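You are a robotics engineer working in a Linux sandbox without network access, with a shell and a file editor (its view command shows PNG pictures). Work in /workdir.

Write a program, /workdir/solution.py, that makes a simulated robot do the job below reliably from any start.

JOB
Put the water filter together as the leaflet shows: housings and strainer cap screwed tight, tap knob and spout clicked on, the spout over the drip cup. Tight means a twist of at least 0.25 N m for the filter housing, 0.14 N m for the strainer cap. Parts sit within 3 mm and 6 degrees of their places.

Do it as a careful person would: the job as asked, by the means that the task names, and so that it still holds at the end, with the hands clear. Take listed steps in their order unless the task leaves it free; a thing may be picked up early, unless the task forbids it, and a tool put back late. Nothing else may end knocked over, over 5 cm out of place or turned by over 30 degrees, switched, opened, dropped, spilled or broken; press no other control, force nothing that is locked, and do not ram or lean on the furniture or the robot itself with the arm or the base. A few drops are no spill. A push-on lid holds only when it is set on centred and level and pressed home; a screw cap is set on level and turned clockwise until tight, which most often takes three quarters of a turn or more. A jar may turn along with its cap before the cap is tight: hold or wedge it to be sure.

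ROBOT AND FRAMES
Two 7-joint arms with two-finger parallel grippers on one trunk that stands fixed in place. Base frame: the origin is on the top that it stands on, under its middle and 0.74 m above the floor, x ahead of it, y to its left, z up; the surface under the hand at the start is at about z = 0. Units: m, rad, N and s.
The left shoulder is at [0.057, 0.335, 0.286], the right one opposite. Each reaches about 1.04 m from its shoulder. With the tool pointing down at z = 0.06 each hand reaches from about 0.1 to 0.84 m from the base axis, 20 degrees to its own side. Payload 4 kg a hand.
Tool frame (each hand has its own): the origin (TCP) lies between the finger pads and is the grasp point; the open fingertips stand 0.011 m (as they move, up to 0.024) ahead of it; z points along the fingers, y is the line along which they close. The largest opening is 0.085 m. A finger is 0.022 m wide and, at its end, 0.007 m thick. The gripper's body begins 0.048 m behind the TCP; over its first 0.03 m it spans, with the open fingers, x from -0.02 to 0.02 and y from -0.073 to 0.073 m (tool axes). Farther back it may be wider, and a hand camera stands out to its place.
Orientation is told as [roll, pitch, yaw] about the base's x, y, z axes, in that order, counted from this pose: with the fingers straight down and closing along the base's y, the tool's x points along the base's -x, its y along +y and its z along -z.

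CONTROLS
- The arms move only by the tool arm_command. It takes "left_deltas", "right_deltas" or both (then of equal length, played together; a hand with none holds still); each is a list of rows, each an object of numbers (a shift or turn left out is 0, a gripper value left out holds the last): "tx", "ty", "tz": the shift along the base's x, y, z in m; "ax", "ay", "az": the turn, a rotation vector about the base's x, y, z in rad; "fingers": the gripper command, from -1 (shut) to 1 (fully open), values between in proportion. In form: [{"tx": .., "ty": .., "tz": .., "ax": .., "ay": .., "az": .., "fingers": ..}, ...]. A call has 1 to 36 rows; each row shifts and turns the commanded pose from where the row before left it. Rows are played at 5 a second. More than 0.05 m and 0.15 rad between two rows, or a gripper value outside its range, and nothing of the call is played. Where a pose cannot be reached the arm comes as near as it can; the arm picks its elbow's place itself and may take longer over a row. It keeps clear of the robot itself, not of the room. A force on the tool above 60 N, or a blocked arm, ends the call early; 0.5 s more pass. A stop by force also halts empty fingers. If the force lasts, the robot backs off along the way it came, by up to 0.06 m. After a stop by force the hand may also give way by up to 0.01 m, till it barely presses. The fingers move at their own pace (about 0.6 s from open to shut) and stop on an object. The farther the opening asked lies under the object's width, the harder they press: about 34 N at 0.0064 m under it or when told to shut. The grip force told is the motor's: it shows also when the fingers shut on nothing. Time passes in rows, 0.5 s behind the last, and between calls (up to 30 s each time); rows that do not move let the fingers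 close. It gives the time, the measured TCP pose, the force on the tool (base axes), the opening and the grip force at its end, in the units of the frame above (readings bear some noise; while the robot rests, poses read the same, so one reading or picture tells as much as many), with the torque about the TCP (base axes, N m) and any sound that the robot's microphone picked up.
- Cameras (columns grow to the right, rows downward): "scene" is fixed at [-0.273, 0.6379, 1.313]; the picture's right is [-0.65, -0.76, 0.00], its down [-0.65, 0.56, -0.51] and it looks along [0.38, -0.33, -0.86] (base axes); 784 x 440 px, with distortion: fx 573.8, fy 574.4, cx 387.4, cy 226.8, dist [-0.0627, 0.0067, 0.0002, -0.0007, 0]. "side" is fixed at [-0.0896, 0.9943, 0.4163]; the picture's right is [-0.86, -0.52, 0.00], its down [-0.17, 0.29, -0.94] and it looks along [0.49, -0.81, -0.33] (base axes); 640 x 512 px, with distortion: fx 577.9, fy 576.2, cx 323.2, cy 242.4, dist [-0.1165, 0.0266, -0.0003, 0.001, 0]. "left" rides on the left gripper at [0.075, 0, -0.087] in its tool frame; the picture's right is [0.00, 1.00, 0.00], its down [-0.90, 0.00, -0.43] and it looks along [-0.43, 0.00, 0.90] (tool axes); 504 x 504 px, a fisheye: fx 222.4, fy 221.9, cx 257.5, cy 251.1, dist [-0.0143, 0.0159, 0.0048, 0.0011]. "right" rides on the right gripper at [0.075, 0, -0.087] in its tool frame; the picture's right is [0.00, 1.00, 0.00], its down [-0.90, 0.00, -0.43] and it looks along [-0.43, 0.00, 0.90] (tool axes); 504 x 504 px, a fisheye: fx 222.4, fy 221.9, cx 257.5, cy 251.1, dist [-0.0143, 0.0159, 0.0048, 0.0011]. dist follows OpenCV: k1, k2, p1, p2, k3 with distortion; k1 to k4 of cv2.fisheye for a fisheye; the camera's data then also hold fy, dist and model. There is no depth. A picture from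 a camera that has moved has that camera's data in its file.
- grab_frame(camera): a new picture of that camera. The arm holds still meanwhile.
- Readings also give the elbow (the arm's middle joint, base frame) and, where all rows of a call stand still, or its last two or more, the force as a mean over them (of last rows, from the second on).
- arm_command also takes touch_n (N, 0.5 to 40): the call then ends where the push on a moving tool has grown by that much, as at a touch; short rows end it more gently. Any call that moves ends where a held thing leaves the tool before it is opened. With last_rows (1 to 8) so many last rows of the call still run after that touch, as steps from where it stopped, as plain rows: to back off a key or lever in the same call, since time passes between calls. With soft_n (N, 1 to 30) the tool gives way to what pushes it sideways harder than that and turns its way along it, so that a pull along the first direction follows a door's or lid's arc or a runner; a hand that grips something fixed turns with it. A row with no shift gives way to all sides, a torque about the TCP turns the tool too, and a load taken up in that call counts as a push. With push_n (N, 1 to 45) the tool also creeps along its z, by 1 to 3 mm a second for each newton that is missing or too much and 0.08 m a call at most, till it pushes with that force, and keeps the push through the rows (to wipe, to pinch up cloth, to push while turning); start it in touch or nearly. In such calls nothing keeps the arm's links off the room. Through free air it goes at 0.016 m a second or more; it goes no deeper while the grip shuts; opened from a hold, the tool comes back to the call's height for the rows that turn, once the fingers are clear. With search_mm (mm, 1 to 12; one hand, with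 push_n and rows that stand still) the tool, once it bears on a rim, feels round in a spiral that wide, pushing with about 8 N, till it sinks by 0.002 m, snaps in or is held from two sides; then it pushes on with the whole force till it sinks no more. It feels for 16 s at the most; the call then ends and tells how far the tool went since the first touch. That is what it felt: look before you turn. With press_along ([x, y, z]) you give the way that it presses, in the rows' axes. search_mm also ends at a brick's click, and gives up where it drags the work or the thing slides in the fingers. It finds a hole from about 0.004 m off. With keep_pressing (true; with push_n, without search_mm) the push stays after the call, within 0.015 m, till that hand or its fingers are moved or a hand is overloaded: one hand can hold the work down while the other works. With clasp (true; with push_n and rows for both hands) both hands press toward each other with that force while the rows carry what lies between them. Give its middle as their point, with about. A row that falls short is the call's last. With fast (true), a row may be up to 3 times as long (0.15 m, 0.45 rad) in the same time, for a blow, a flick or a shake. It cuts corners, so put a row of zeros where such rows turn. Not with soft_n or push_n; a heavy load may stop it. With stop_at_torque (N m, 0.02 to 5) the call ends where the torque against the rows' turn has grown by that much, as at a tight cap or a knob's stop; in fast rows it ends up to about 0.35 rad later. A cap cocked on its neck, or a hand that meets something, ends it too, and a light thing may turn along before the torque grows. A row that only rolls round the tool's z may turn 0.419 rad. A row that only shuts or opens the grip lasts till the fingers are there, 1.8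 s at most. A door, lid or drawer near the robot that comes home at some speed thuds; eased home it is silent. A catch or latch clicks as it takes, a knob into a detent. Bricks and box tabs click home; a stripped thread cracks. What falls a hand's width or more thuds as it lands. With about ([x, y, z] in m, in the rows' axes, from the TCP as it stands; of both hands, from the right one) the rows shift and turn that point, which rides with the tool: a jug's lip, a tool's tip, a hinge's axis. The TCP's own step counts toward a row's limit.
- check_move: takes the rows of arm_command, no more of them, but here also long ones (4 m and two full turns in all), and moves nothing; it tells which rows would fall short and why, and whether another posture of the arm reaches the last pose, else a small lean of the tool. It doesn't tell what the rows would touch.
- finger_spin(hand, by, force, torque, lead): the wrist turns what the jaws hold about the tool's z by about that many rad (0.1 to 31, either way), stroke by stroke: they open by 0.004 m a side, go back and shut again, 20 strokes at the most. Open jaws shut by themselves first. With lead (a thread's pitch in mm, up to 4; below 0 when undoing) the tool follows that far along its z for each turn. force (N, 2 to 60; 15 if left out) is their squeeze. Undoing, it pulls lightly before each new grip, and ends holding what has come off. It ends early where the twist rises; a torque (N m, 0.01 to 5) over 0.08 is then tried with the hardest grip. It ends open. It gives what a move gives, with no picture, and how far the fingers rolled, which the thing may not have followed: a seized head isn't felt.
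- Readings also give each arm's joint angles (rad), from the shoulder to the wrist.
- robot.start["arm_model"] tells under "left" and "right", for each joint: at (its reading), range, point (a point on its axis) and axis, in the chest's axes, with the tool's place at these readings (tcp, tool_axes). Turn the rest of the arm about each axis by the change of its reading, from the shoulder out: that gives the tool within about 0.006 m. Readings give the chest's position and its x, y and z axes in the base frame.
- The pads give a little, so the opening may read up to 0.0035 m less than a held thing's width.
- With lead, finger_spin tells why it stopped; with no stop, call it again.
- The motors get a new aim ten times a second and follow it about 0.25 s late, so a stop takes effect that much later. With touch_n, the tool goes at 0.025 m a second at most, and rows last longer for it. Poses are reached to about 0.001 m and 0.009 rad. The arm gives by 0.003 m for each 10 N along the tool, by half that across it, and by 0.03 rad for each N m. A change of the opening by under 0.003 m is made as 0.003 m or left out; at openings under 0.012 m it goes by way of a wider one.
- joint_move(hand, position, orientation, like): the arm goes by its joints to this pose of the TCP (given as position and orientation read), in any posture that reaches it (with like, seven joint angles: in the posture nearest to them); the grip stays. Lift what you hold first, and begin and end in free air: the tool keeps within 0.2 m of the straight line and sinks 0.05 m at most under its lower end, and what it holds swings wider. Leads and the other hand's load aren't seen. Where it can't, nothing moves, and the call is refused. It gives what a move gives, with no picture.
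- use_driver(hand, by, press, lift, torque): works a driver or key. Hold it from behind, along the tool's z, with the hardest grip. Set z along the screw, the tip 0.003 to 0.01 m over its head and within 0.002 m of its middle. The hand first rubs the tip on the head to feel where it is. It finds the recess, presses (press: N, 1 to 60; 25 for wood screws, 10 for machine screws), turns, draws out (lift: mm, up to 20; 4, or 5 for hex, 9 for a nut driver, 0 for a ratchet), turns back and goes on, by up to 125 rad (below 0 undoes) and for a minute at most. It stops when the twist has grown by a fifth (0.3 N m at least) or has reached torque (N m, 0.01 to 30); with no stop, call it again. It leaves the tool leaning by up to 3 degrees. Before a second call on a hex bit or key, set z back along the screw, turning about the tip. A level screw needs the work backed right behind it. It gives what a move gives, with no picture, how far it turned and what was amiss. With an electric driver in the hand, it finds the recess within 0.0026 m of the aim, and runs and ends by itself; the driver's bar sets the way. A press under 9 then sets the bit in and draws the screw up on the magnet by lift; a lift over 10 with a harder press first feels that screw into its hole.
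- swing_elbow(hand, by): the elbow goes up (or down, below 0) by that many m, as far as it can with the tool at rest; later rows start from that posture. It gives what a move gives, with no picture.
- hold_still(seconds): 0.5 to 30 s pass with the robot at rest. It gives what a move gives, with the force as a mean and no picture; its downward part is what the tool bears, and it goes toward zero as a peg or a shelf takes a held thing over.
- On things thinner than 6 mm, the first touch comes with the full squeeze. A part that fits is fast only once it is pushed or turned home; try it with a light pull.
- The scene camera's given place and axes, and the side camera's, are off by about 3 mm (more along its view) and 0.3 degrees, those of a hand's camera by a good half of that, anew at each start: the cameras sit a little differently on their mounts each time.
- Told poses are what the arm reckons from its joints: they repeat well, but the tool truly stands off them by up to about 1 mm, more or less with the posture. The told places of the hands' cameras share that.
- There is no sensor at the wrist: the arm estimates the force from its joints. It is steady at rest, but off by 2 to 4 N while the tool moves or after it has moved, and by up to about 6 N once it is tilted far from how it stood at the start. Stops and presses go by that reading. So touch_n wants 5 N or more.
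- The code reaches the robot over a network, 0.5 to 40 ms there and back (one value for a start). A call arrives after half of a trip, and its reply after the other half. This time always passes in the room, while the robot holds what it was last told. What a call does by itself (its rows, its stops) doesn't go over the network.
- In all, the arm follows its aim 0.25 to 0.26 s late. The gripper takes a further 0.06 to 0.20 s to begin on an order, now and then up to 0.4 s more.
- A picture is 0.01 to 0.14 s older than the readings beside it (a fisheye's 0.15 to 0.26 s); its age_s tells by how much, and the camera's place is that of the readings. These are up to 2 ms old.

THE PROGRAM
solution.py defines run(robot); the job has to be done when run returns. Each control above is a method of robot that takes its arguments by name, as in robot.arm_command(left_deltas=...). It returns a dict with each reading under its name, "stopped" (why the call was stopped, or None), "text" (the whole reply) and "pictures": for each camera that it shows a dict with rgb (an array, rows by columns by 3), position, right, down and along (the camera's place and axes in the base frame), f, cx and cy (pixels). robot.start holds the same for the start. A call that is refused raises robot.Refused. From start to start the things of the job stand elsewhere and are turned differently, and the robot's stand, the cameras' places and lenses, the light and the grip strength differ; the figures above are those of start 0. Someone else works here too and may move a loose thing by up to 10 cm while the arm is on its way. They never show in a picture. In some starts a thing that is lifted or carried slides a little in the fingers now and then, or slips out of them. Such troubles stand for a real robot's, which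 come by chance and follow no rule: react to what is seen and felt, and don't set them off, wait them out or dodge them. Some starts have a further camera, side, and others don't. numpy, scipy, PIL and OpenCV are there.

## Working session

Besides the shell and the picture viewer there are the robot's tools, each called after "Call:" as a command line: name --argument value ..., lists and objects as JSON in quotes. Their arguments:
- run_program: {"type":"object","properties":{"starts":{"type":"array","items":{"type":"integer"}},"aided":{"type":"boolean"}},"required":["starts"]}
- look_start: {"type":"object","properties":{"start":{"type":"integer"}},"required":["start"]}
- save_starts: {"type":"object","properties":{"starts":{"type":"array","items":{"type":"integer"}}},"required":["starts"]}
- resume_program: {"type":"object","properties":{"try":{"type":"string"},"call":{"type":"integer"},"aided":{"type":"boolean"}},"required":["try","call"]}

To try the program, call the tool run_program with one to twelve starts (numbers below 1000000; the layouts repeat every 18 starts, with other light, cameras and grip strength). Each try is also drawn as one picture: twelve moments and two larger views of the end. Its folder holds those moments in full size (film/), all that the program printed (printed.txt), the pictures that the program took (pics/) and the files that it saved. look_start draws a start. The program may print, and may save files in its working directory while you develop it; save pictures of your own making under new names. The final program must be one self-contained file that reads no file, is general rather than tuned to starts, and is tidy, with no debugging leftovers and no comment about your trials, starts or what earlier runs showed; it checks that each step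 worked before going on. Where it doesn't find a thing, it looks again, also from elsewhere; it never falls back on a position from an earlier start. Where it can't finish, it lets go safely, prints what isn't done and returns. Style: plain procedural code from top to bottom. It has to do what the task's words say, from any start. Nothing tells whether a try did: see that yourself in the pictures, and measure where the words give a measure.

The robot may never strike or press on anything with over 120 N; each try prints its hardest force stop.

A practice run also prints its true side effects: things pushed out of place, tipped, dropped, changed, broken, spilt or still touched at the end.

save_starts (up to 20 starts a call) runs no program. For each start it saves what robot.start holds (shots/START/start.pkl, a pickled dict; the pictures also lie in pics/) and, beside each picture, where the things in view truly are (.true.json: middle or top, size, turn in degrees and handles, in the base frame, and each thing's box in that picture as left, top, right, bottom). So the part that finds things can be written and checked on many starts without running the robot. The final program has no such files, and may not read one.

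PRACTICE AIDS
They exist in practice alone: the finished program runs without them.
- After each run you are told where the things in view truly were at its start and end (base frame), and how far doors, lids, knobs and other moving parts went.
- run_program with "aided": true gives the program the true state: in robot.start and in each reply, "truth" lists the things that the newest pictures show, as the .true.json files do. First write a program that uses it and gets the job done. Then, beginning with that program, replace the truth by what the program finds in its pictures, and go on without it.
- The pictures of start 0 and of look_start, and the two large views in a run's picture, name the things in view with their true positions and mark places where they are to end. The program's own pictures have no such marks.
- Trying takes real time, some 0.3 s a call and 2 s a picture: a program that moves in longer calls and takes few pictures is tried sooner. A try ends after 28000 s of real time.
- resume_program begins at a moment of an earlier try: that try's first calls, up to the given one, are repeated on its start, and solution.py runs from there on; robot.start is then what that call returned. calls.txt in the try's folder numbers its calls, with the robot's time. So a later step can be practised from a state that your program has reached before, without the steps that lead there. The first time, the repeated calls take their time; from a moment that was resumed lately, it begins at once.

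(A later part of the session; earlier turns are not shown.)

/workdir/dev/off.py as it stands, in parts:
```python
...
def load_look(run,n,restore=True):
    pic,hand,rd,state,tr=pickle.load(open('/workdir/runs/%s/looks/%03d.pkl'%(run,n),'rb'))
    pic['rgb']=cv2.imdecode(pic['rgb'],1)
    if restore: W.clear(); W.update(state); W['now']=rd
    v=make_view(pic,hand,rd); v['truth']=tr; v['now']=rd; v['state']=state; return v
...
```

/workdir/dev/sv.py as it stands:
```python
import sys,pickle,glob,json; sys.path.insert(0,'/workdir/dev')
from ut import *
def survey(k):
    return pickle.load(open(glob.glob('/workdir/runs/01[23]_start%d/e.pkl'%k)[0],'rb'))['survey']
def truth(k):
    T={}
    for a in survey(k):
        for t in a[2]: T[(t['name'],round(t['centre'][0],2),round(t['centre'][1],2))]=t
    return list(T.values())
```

View /workdir/dev/a.png

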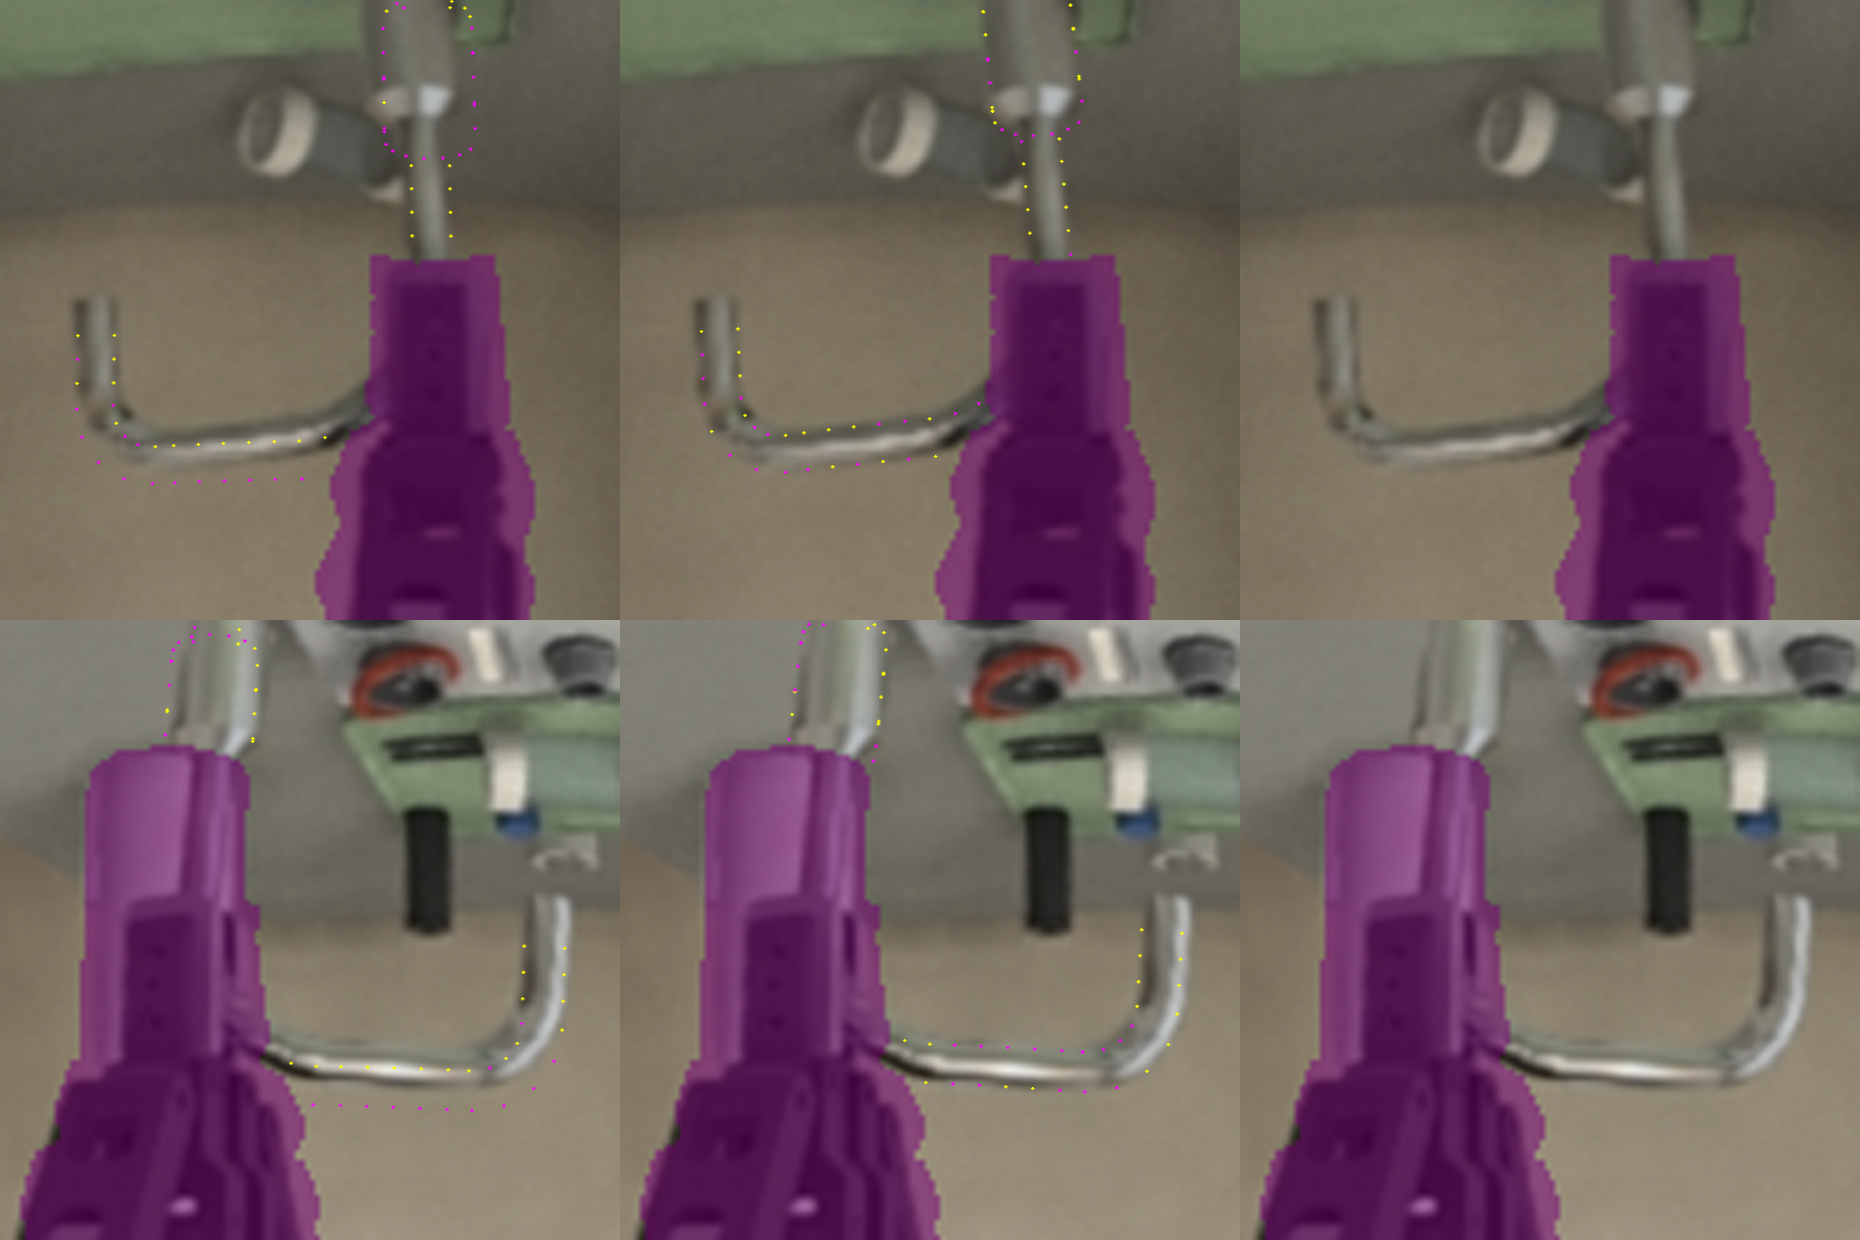

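```bash
cd /workdir; python - <<'E'
__name__='x'; exec(open('/workdir/dev/off.py').read())
v=load_look('026_start36',46); print([x for x in v['truth'] if x['name']=='spout'])
E
head -3 dev/t4[4-9].py dev/t5[0-8].py | cut -c1-170 | grep -v "^$\|__name__\|^import"; cat dev/t44.py; cat dev/t20.py; cat dev/t2.py
```

```text
[{'name': 'spout', 'centre': [0.36, -0.065, 0.214], 'size': [0.022, 0.097, 0.136], 'yaw': -81.0, 'tilt': 4, 'foot_top_z': [0.142, 0.285]}]
==> dev/t44.py <==
# post-drop views of the spout in run 022
==> dev/t45.py <==
ims=[]
for a in sys.argv[1:]:
==> dev/t46.py <==
run='023_start31'
V=[load_look(run,n) for n in range(72,84)]
==> dev/t47.py <==
# close-look benchmark for white parts: true pose vs displaced pose, for variants of the edge measure
==> dev/t48.py <==
cases=pickle.load(open('/workdir/dev/white.pkl','rb')); fall0=fall
def variant(g,a):
==> dev/t49.py <==
# housing search: matches of true ones and of the best false ones
==> dev/t50.py <==
# brute force over slides for one held look
np.set_printoptions(precision=1,suppress=True,linewidth=200)
==> dev/t51.py <==
# true slides of held parts in tool axes, against gravity at the pick and now
np.set_printoptions(precision=1,suppress=True,linewidth=200)
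==> dev/t52.py <==
# prior and fitted overlays of held looks
ims=[]
==> dev/t53.py <==
# reach sweep: can every step be done for bases all over the middle of the table?
np.set_printoptions(precision=2,suppress=True,linewidth=200)
==> dev/t54.py <==
# raw + overlay of held looks, big
ims=[]
==> dev/t55.py <==
# ring releases: offset at the low look, and whether / on which side it hung
==> dev/t56.py <==
# ring releases: where the sideways error comes from
==> dev/t57.py <==
# sits() on the clicked parts: at the finish look and in the last three views
==> dev/t58.py <==
np.set_printoptions(precision=2,suppress=True,linewidth=200)
# post-drop views of the spout in run 022
__name__='x'; exec(open('/workdir/dev/off.py').read())
import re
def case(k,run='022'):
    run='%s_start%d'%(run,k); L=open('/workdir/runs/%s/log.txt'%run).read(); i=L.index('FORCED DROP'); j=L.index('<survey',i) if '<survey' in L[i:] else len(L)
    ns=[int(x) for x in re.findall(r'LOOK (\d+)',L[L.index('>put_aside',i):j])]
    V=[load_look(run,n) for n in ns[::-1]][::-1]; t=[t for v in V for t in v['truth'] if t['name']=='spout'][-1]
    return V,t
if sys.argv[0].endswith('t44.py'):
    ims=[]
    for k in [int(a) for a in sys.argv[1:]]:
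        V,t=case(k); p=np.array(t['centre']); print(k,len(V),t)
        for v in views_near(V,p)[:3]:
            im=overlay(v,[],2,p,85,dim=False); cv2.putText(im,str(k),(2,14),0,.5,(255,255,0)); ims.append(im)
    save('/workdir/dev/a.png',grid(ims,6))
# offline: post-drop surveys of run 020 (first 12 views), then the close looks
__name__='x'; exec(open('/workdir/dev/off.py').read())
import re
np.set_printoptions(precision=0,suppress=True,linewidth=200)
def centre(t): return carry(t['pose'],[(0,0,.029)])[0] if t['kind']=='base' else carry(t['pose'],[(-.037,0,.068)])[0] if t['kind']=='spout' else t['pose'][:3,3]
def marks(run):
    L=open('/workdir/runs/%s/log.txt'%run).read()
    return int(re.search(r'AFTER (\d+)',L).group(1)),int(re.search(r'CLOSE (\d+)',L).group(1))
def load(k):
    run='020_start%d'%k; a,c=marks(run); C=[load_look(run,i) for i in range(c,n_looks(run))]
    V=[load_look(run,i) for i in range(a+11,a-1,-1)][::-1]
    tr={}
    for v in V+C[:1]:
        for t in v['truth']: tr[(t['name'],*np.round(t['centre'],2))]=t
    return V,C,list(tr.values())
def judge(t,tr):
    same=[u for u in tr if NAME.get(u['name'],u['name'])==t['kind']]
    if not same: return ' %s:ghost(m%.2f)'%(t['kind'][:4],t['match'])
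    u=min(same,key=lambda u:np.linalg.norm(centre(t)-u['centre'])); e=(centre(t)-u['centre'])*1000; tl=np.degrees(np.arccos(np.clip(t['pose'][2,2],-1,1)))
    d=abs(tl-u['tilt'])
    if 'either_way' in KINDS[t['kind']]: d=min(d,abs(180-tl-u['tilt']))
    if np.linalg.norm(e)>(6 if t['kind']=='spout' else 4) or d>7: return ' %s:%s/%.0f:%d/m%.2f'%(t['kind'][:4],e,tl,u['tilt'],t['match'])
    return ''
KS=[0,1,3,4,5,6,7,9,10,11,13,14]
if sys.argv[0].endswith('t20.py'):
  LOOKOUTS[1]=[]
  for k in [int(a) for a in sys.argv[1:]] or KS:
    V,C,tr=load(k); it=iter(V); W['hand']=V[0]['hand']; W['gone']=[]
    width=lambda h:0; travel=lambda h,T:True; look=lambda h:next(it)
    t0=time.time(); survey(); s='#%d %.0fs'%(k,time.time()-t0)
    for t in loose_parts(): s+=judge(t,tr)
    print(s,'| spout m%.2f'%sum(t['match'] for t in things_of('spout')),'missing',[kd[:4] for kd in SEARCH_ORDER if missing(kd)],flush=True)
# offline survey on the recorded 12-view surveys
__name__='x'; exec(open('/workdir/dev/off.py').read())
np.set_printoptions(precision=1,suppress=True,linewidth=200)
def centre(t): return carry(t['pose'],[(0,0,.029)])[0] if t['kind']=='base' else carry(t['pose'],[(-.037,0,.068)])[0] if t['kind']=='spout' else t['pose'][:3,3]
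LOOKOUTS[1]=[]
worst={}
for k in [int(a) for a in sys.argv[1:]] or range(18):
    setup(k); V=views_of(k); it=iter(V); W.update(things=[],gone=[],hand='left',table=None)
    width=lambda h:0; travel=lambda h,T:True; look=lambda h:next(it)
    t0=time.time(); survey(); s='#%d %.0fs'%(k,time.time()-t0); tr=truth(k)
    for t in W['things']:
        same=[u for u in tr if NAME.get(u['name'],u['name'])==t['kind']]
        if t['kind'] in('rails','leaflet','tray') or not same: continue
        u=min(same,key=lambda u:np.linalg.norm(centre(t)-u['centre'])); e=(centre(t)-u['centre'])*1000; tl=np.degrees(np.arccos(min(1,abs(t['pose'][2,2]))))
        bad=np.linalg.norm(e)>3.5 or abs(tl-u['tilt'])>5
        if t['kind']=='housing' and u['centre'][2]<.029 and t['pose'][:3,2]@true_pose(u)['pose'][:3,2]<.9: s+=' FLIP'
        if bad: s+=' BAD %s %s tilt %.0f/%d m%.2f'%(t['kind'],e,tl,u['tilt'],t['match'])
        else: worst.setdefault(t['kind'],[]).append(t['match'])
    print(s,'missing',[kd for kd in SEARCH_ORDER if missing(kd)],'trays',len(things_of('tray')),flush=True)
for kd,m in worst.items(): print(kd,np.sort(m)[:4]*100,np.median(m).round(2))
```

```bash
cd /workdir; ls; ls src; wc -l src/*.py; ls runs | tail -30
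```

```text
dev
pics
runs
shots
solution.py
src
start0
a_core.py
b_things.py
c_vision.py
d_find.py
e_move.py
g_plan.py
h_look.py
j_job.py
  200 src/a_core.py
  153 src/b_things.py
  271 src/c_vision.py
  206 src/d_find.py
  187 src/e_move.py
  208 src/g_plan.py
  233 src/h_look.py
  398 src/j_job.py
 1856 total
026_start43
026_start44
026_start45
026_start46
026_start47
026_start49
027_start53
027_start54
027_start55
027_start56
027_start57
027_start58
027_start59
027_start60
027_start61
027_start62
027_start63
027_start64
028_start53
028_start54
028_start55
028_start56
028_start57
028_start58
028_start59
028_start60
028_start61
028_start62
028_start63
028_start64
```

```bash
cd /workdir; cat src/a_core.py src/b_things.py
```

```text
"""Puts the water filter together, step by step as on its leaflet.

Both hand cameras survey the table. Every thing is found by fitting its outline to the pictures,
and is looked at again just before it is gripped, while it is held and after it is let go.
"""
import itertools

import cv2
import numpy as np
from scipy.spatial.transform import Rotation

X, Y, Z = np.eye(3)
HANDS = ('left', 'right')
DOWN = np.diag([-1., 1., -1.])
FLIP = np.diag([1., -1., -1., 1.])
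OPEN = .0853

# What is known of the robot and the room; run() fills it.
W = {}


# ---------------------------------------------------------------- geometry

def unit(v):
    return v / (np.linalg.norm(v, axis=-1, keepdims=True) + 1e-12)


def spin(axis, angle):
    """Rotation matrices about one axis, for any array of angles."""
    cross = np.cross(np.eye(3), axis)
    angle = np.asarray(angle, float)[..., None, None]
    return np.eye(3) + np.sin(angle) * cross + (1 - np.cos(angle)) * (cross @ cross)


def turn(vector):
    return Rotation.from_rotvec(vector).as_matrix()


def turn_between(a, b):
    return Rotation.from_matrix(b @ a.T).as_rotvec()


def circle(n):
    return np.arange(n) * 2 * np.pi / n


def pose(p=(0, 0, 0), R=np.eye(3)):
    """4 x 4 poses from positions and rotations, which may be stacked."""
    p = np.asarray(p, float)
    T = np.zeros(np.broadcast_shapes(p.shape[:-1], R.shape[:-2]) + (4, 4))
    T[..., :3, :3], T[..., :3, 3], T[..., 3, 3] = R, p, 1
    return T


def carry(T, points):
    """Points given in the frame T, in the frame that T is given in."""
    return np.asarray(points, float) @ np.swapaxes(T[..., :3, :3], -1, -2) + T[..., None, :3, 3]


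def shifted(T, shift):
    moved = T.copy()
    moved[..., :3, 3] += shift
    return moved


def raised(T, height):
    return shifted(T, np.multiply.outer(height, Z))


def backed(T, distance):
    """Tool poses drawn back along the fingers."""
    return shifted(T, -T[..., :3, 2] * np.asarray(distance)[..., None])


def apart(a, b):
    return np.linalg.norm(a[..., :3, 3] - b[..., :3, 3], axis=-1)


def box(centre, half, R=np.eye(3)):
    return pose(centre, R), np.array(half, float)


def rod(a, b, radius):
    a, b = np.array(a, float), np.array(b, float)
    axis = unit(b - a)
    side = unit(np.cross(axis, (.3, .5, .7)))
    frame = pose((a + b) / 2, np.c_[side, np.cross(axis, side), axis])
    return frame, np.array([radius, np.linalg.norm(b - a) / 2])


def post(x, y, low, high, radius):
    return rod((x, y, low), (x, y, high), radius)


def gap(points, solids, far=.12):
    """Distance from each point to the nearest box or rod, negative inside; capped at far."""
    flat = points.reshape(-1, 3).astype(np.float32)
    nearest = np.full(len(flat), far, np.float32)
    for T, half in solids:
        extent = np.abs(T[:3, :3]) @ half[[0, -2, -1]] + far
        near = np.flatnonzero(np.abs(flat[:, 1] - T[1, 3]) < extent[1])
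        near = near[(np.abs(flat[near, 0] - T[0, 3]) < extent[0]) & (flat[near, 2] - T[2, 3] < extent[2])]
        local = np.abs(T[:3, :3].T @ (flat[near] - T[:3, 3]).T)
        if len(half) == 2:
            local = np.stack([np.hypot(local[0], local[1]), local[2]])
        out = local - half[:, None]
        distance = np.sqrt((np.maximum(out, 0) ** 2).sum(0)) + np.minimum(out.max(0), 0)
        nearest[near] = np.minimum(nearest[near], distance)
    return nearest.reshape(points.shape[:-1])


# ---------------------------------------------------------------- the robot's build

UPPER_ARM, FOREARM, WRIST, CAMERA = .4208, .3143, .3095, (.075, 0, -.087)
TRUNK = [post(0, 0, 0, .09, .05), box((-.022, 0, .101), (.099, .032, .013)),
         rod((0, 0, .11), (-.19, 0, .84), .019), post(.06, .33, 0, .34, .05), post(.06, -.33, 0, .34, .05)]


def load_arms(start):
    chest = np.array(start['chest position'])
    W['arm'] = {}
    for hand, side in zip(HANDS, (1, -1)):
        model = start['arm_model'][hand]
        axes = Rotation.from_matrix(np.array(model['tool_axes']).T).as_matrix()
        W['arm'][hand] = dict(at=np.array(model['at']), range=np.array(model['range']),
                              point=chest + model['point'], axis=unit(np.array(model['axis'])),
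                              tool=pose(chest + model['tcp'], axes), side=side,
                              shoulder=chest + (.06, .33 * side, 0),
                              sign=np.array([-side, 1, side, 1, side, 1, side]))


def forward(hand, q):
    """The tool's pose and the elbow's place for stacked joint angles."""
    arm = W['arm'][hand]
    T = np.eye(4)
    for i, (point, axis) in enumerate(zip(arm['point'], arm['axis'])):
        R = spin(axis, q[..., i] - arm['at'][i])
        T = T @ pose(point - R @ point, R)
        if i == 3:
            elbow = carry(T, [point])[..., 0, :]
    return T @ arm['tool'], elbow


def inverse(hand, T):
    """Joint angles with the elbow up, and how far they keep from their limits (below 0: out of reach)."""
    arm = W['arm'][hand]
    R, aim = T[..., :3, :3], T[..., :3, 3]
    for _ in range(3):
        d = aim - WRIST * R[..., 2] - arm['shoulder']
        bend = np.arccos(np.clip(((d * d).sum(-1) - UPPER_ARM ** 2 - FOREARM ** 2) / (2 * UPPER_ARM * FOREARM), -1, 1))
        pan = np.arctan2(d[..., 1], d[..., 0])
        lean = (np.arctan2(np.hypot(d[..., 0], d[..., 1]), d[..., 2])
                - np.arctan2(FOREARM * np.sin(bend), UPPER_ARM + FOREARM * np.cos(bend)))
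        rest = np.swapaxes(spin(Z, pan) @ spin(Y, lean + bend), -1, -2) @ R @ np.diag([-1., -1., 1.])
        flip = np.where(rest[..., 0, 2] < 0, -1, 1)
        q = arm['sign'] * np.stack([pan, lean, 0 * pan, bend,
                                    np.arctan2(flip * rest[..., 1, 2], flip * rest[..., 0, 2]),
                                    flip * np.arccos(np.clip(rest[..., 2, 2], -1, 1)),
                                    np.arctan2(flip * rest[..., 2, 1], -flip * rest[..., 2, 0])], -1)
        miss = T[..., :3, 3] - forward(hand, q)[0][..., :3, 3]
        aim = aim + miss
    slack = np.minimum(q - arm['range'][:, 0], arm['range'][:, 1] - q).min(-1)
    return q, np.minimum(slack, bend - .35) - (np.linalg.norm(miss, axis=-1) > .003)


def tip(width):
    """How far the fingertips stand ahead of the TCP at this opening."""
    return .024 - .057 * (.995 - np.sqrt(1 - (width / .114 - .1) ** 2))


def finger_balls(width):
    """Balls (x, y, z, radius in the tool frame) that cover the two finger pads."""
    y, z = width / 2, tip(width)
    balls = [(x, y + out, z, 0) for x in (-.011, .011) for out in (0, .007)]
    balls += [(x, y + .0035, z - .0035, .0035) for x in (-.0075, 0, .0075)]
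    balls += [(x, y + r, z - back, r) for x in (-.0065, .0065) for back, r in ((.011, .005), (.02, .0055), (.029, .0065))]
    return np.array(balls + [(a, -b, c, r) for a, b, c, r in balls])


def hand_balls(width):
    """Balls that cover the finger links, the gripper's body, the camera and the wrist."""
    y, z, wide = width / 2, tip(width), width / OPEN
    knuckle, crank = np.array([y + .017, z - .051]), np.array([.053 + .006 * wide, -.064 - .024 * wide])
    balls = [(x, *place, .0145) for x in (-.004, .004) for place in (knuckle, (knuckle + crank) / 2, crank)]
    balls += [(0, y + .008, z - .041, .011), (0, .022, -.068, .021), (0, .03, -.092, .024),
              (-.05, .009, -.094, .015), (-.05, .009, -.11, .015), (.055, .026, -.152, .022), (.079, .006, -.1, .023)]
    balls += [(a, -b, c, r) for a, b, c, r in balls]
    balls += [(0, 0, -.068, .021), (.05, 0, -.125, .022), (0, 0, -.122, .042)]
    return np.array(balls + [(0, 0, back, .048) for back in (-.16, -.195, -.23, -.27, -.31)])


def robot_balls(hand, q, balls):
    """Centres and radii of the given tool-frame balls and of balls along the arm, for stacked joint angles."""
    T, elbow = forward(hand, q)
    wrist = T[..., :3, 3] - WRIST * T[..., :3, 2]
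    links = [end[..., None, :] + np.linspace(first, 1, 6)[:, None] * (elbow - end)[..., None, :]
             for end, first in ((W['arm'][hand]['shoulder'], .36), (wrist, .16))]
    return np.concatenate([carry(T, balls[:, :3]), *links], -2), np.r_[balls[:, 3], [.058] * 12]


# ---------------------------------------------------------------- the things

# Weights on the logarithms of red, green and blue: the sum drops by about 1 on leaving that colour.
WHITE, PALE, BLACK, GREY = (0, 0, 2.5), (0, 0, 5), (0, -1.4, 0), (0, -2.5, 0)
RED, TEAL, BLUE, BRASS, GREEN = (1.6, -1.6, 0), (-1.3, .6, .7), (-.6, -1.6, 2.2), (5, 1, -6), (-4, 8, -4)
PAPER, CHROME = (4, 0, 0), (4, -8, 4)


def outline(points, tangent, colour, face=(0, 0, 0), wall=(0, 0, 0), radius=0):
    """Rows of point, tangent, face normal, wall normal, colour and radius.

    A row is an edge in a picture if just one of face and wall is turned to the camera;
    a row with a radius is the side of a tube and always is.
    """
    return np.hstack([np.broadcast_to(np.array(a, float), (len(points), 3)) for a in (points, tangent, face, wall, colour)]
                     + [np.full((len(points), 1), radius)])


def rim(x, y, z, radius, colour, up=1, solid=True, n=28):
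    """A circle with the colour inside it, or outside it if the radius is negative."""
    out = spin(Z, circle(n)) @ X
    return outline((x, y, z) + abs(radius) * out, np.sign(radius) * up * np.cross(Z, out), colour, up * Z, out * solid)


def tube(points, radius, colour):
    tangent = unit(np.gradient(points, axis=0))
    return np.vstack([outline(points, way * tangent, colour, radius=radius) for way in (1, -1)])


def drum(low, high, radius, colour):
    axis = np.linspace((0, 0, low + .003), (0, 0, high - .003), max(2, int((high - low) / .006)))
    rounded = radius - .0003
    return np.vstack([rim(0, 0, high, rounded, colour), rim(0, 0, low, rounded, colour, -1), tube(axis, radius, colour)])


def hoop(z, half, radius, colour):
    """A band around a drum, of which only the near half shows."""
    out, sides = spin(Z, circle(16)) @ X, np.outer(z + np.linspace(-.8, .8, 2 + int(half / .003)) * half, Z)
    return np.vstack([tube(sides, radius, colour)]
                     + [outline((z + up * half) * Z + radius * out, up * np.cross(Z, out), colour, wall=out) for up in (1, -1)])


def panel(x, y, z, half_x, half_y, colour, step, solid=False):
    rows = []
    for out, along in ((X, Y), (Y, -X), (-X, -Y), (-Y, X)):
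        depth, length = np.abs([out, along]) @ (half_x, half_y, 0)
        offsets = np.linspace(-1, 1, max(2, int(2 * length / step)))[:, None] * (length - min(step, length) / 2)
        rows.append(outline((x, y, z) + out * depth + offsets * along, along, colour, Z, out * solid))
    return np.vstack(rows)


def reframe(rows, T):
    return np.hstack([carry(T, rows[:, :3]), (rows[:, 3:12].reshape(-1, 3) @ T[:3, :3].T).reshape(-1, 9), rows[:, 12:]])


def round_part(radius, length, rows, sure, **more):
    """sure: from this match on a picture surely shows it. holds: stretches of its axis to grip, with the width there."""
    half = length / 2
    return dict(dict(radius=radius, half=half, outline=np.vstack(rows), sure=sure, solids=[post(0, 0, -half, half, radius)],
                     holds=[(max(-half, half - .023), half, 2 * radius)], opening=2 * radius + .011), **more)


def cartridge(colour, hole, sure):
    holes = [rim(0, 0, end * .047, .007, hole, end, False, 12) for end in (1, -1)]
    return round_part(.017, .095, [drum(-.047, .047, .0167, colour), *holes], sure, either_way=True)


# Places on the base, in its own frame: x runs along it, and z counts from the table.
DECK = .036
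SOCKETS = [(x, .034) for x in (-.12, -.04, .04)]
NECK, TAP, CUP_RING, SPOUT_SOCKET = (-.12, -.05), (.04, -.05), (.13, -.038), (.13, .042)

# The spout's own frame stands at the foot of its stem, and its outlet lies toward -x.
GOOSENECK = np.array([(0, 0, z) for z in np.arange(.06, .1, .006)]
                     + [(-.03 + .03 * np.cos(a), 0, .101 + .03 * np.sin(a)) for a in np.linspace(0, np.pi / 2, 8)]
                     + [(x, 0, .131) for x in np.arange(-.036, -.062, -.006)]
                     + [(-.065 - .015 * np.sin(a), 0, .116 + .015 * np.cos(a)) for a in np.linspace(0, np.pi / 2, 5)]
                     + [(-.08, 0, z) for z in (.11, .104, .098)])
# A finger that went under the spout's neck would hook it on the way up.
ARCH = box((-.04, 0, .068), (.047, .008, .068))
# How a ring hangs when it has caught on its socket's rim, seen from where it should lie; its high side is toward +x.
HANGING = pose(R=spin(Z, circle(8))) @ pose((-.001, 0, .0105), spin(Y, -.38))
SPOUT_ON_TRAY = pose((.101, -.06, .004), spin(Y, -.035))
BOARD = pose((.0765, 0, .1325), spin(Y, -np.pi / 3))

# A part's own frame stands at its middle, with z up as it is fitted.
KINDS = {
    'ring': round_part(.0275, .005, [tube(spin(Z, circle(32)) @ X * .025, .003, RED)], .5, either_way=True, opening=.015),
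    'sediment cartridge': cartridge(WHITE, BLACK, .55),
    'carbon cartridge': cartridge(BLACK, GREY, .6),
    'mineral cartridge': cartridge(TEAL, BLACK, .45),
    'housing': round_part(.027, .106, [drum(.031, .053, .0272, PALE), drum(-.053, -.035, .0272, PALE),
                                       rim(0, 0, -.053, -.0225, PALE, -1, False)], .64,
                          opaque=[post(0, 0, .034, .05, .03)], mouth=(-1, .0225, .15)),
    'strainer': round_part(.0085, .032, [hoop(z, .0015, .0085, BRASS) for z in (-.013, 0, .013)], .35,
                           either_way=True, holds=[(-.016, .016, .017)], opening=.025,
                           blurred=hoop(0, .0145, .0088, BRASS), mapped=rim(0, 0, -.006, .011, BRASS, solid=False)),
    'cap': round_part(.018, .03, [drum(-.0145, .0147, .0179, BLACK)], .6, mouth=(-1, .0135, .33)),
    'knob': round_part(.016, .022, [drum(-.0105, .011, .0157, BLUE)], .5, mouth=(-1, .0035, .2)),
    'cup': round_part(.024, .024, [rim(0, 0, end * .012, radius, WHITE, end, False) for end, radius in ((1, .024), (1, -.0205), (-1, .024))],
                      .52, mouth=(1, .0205, .13), side=drum(-.012, .012, .024, WHITE)),
    'spout': dict(outline=np.vstack([tube(GOOSENECK, .0044, CHROME), drum(.02, .054, .0105, CHROME)[28:],
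                                     rim(0, 0, .0535, .0108, CHROME, solid=False, n=48)]),
                  side=np.vstack([tube(GOOSENECK, .0044, CHROME), tube(np.outer(np.linspace(.003, .016, 4), Z), .0055, CHROME),
                                   drum(.019, .054, .0105, CHROME)[::2], tube(np.outer(np.linspace(.022, .05, 5), Z), .0105, CHROME)]),
                  radius=.011, half=.068, sure=.4, holds=[(.08, .107, .01), (.02, .052, .022)], opening=.034,
                  solids=[post(0, 0, 0, .056, .0115), post(0, 0, .056, .12, .006), post(-.08, 0, .09, .13, .006),
                          rod((0, 0, .11), (-.02, 0, .131), .007), rod((-.015, 0, .131), (-.08, 0, .131), .006)]),
    'base': dict(outline=np.vstack([panel(0, 0, DECK - .0037, .1667, .0771, PALE, .016, True),
                                    panel(-.04, -.0052, DECK, .0257, .0037, BLACK, .005),
                                    panel(.04, -.0052, DECK, .0257, .0037, TEAL, .005),
                                    *[rim(*place, .0536, .0182, GREY, solid=False, n=20) for place in SOCKETS],
                                    *[rim(*place, .0497, .0046, WHITE, n=12) for place in SOCKETS],
                                    rim(*NECK, .0575, .0092, GREY, solid=False, n=16),
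                                    rim(*CUP_RING, .0388, .028, GREY),
                                    rim(*SPOUT_SOCKET, .052, .0064, BLACK, solid=False, n=16)]),
                 solids=[box((0, 0, DECK / 2), (.1675, .0775, DECK / 2)), *[post(*s, DECK, .054, .022) for s in SOCKETS],
                         post(*NECK, DECK, .058, .014), post(*TAP, DECK, .048, .004), post(*CUP_RING, DECK, .041, .0285),
                         post(*SPOUT_SOCKET, DECK, .053, .011)]),
    'tray': dict(outline=panel(0, 0, .012, .14, .11, GREEN, .016),
                 solids=[box((0, 0, .002), (.14, .11, .002))]
                 + [box((s * .138, 0, .006), (.002, .11, .006)) for s in (1, -1)]
                 + [box((0, s * .108, .006), (.14, .002, .006)) for s in (1, -1)]),
    'rails': dict(solids=[box((0, side * .009, .0085), (.031, .002, .0045)) for side in (1, -1)]),
    'leaflet': dict(outline=reframe(np.vstack([panel(0, 0, 0, .153, .21, PAPER, .025),
                                               panel(-.1075, -.1005, 0, .0345, .0755, GREY, .008)]), BOARD),
                    solids=[(BOARD @ pose((0, 0, -.06)), np.array([.155, .212, .062])), box((.12, 0, .02), (.09, .212, .02))]),
}


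# The leaflet's steps: the part, what it is called, and its pose on the base when it is set on.
STEPS = ([('ring', f'sealing ring {n}', pose((*place, .0385))) for n, place in enumerate(SOCKETS, 1)]
         + [(f'{name} cartridge', f'{name} cartridge', pose((*place, .0835)))
            for name, place in zip(('sediment', 'carbon', 'mineral'), SOCKETS)]
         + [('housing', f'housing {n}', pose((*place, .103))) for n, place in enumerate(SOCKETS, 1)]
         + [('strainer', 'mesh strainer', pose((*NECK, .052))), ('cap', 'strainer cap', pose((*NECK, .064))),
            ('knob', 'tap knob', pose((*TAP, .051))), ('cup', 'drip cup', pose((*CUP_RING, .048))),
            ('spout', 'spout', pose((*SPOUT_SOCKET, .0375), spin(Z, np.pi / 2)))])

# Pitch of each thread and the twist that shows that it is tight; both have the same number of turns.
THREADS, TURNS = {'housing': (.003, .45), 'cap': (.002, .33)}, 3
CLICKS = ('knob', 'spout')
# How far above its seat a part is let go, where the fingers cannot follow it down.
LET_GO = {'ring': .024, 'strainer': .004}
# A part with a shallow seat that stays higher than this has landed on the seat's rim.
SHORT = {'ring': .003, 'housing': .003, 'cup': .003, 'knob': .004, 'cap': .005}


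def solids_of(things, kinds=KINDS):
    return [(thing['pose'] @ T, half) for thing in things if thing['kind'] in kinds
            for T, half in KINDS[thing['kind']]['solids']]
```

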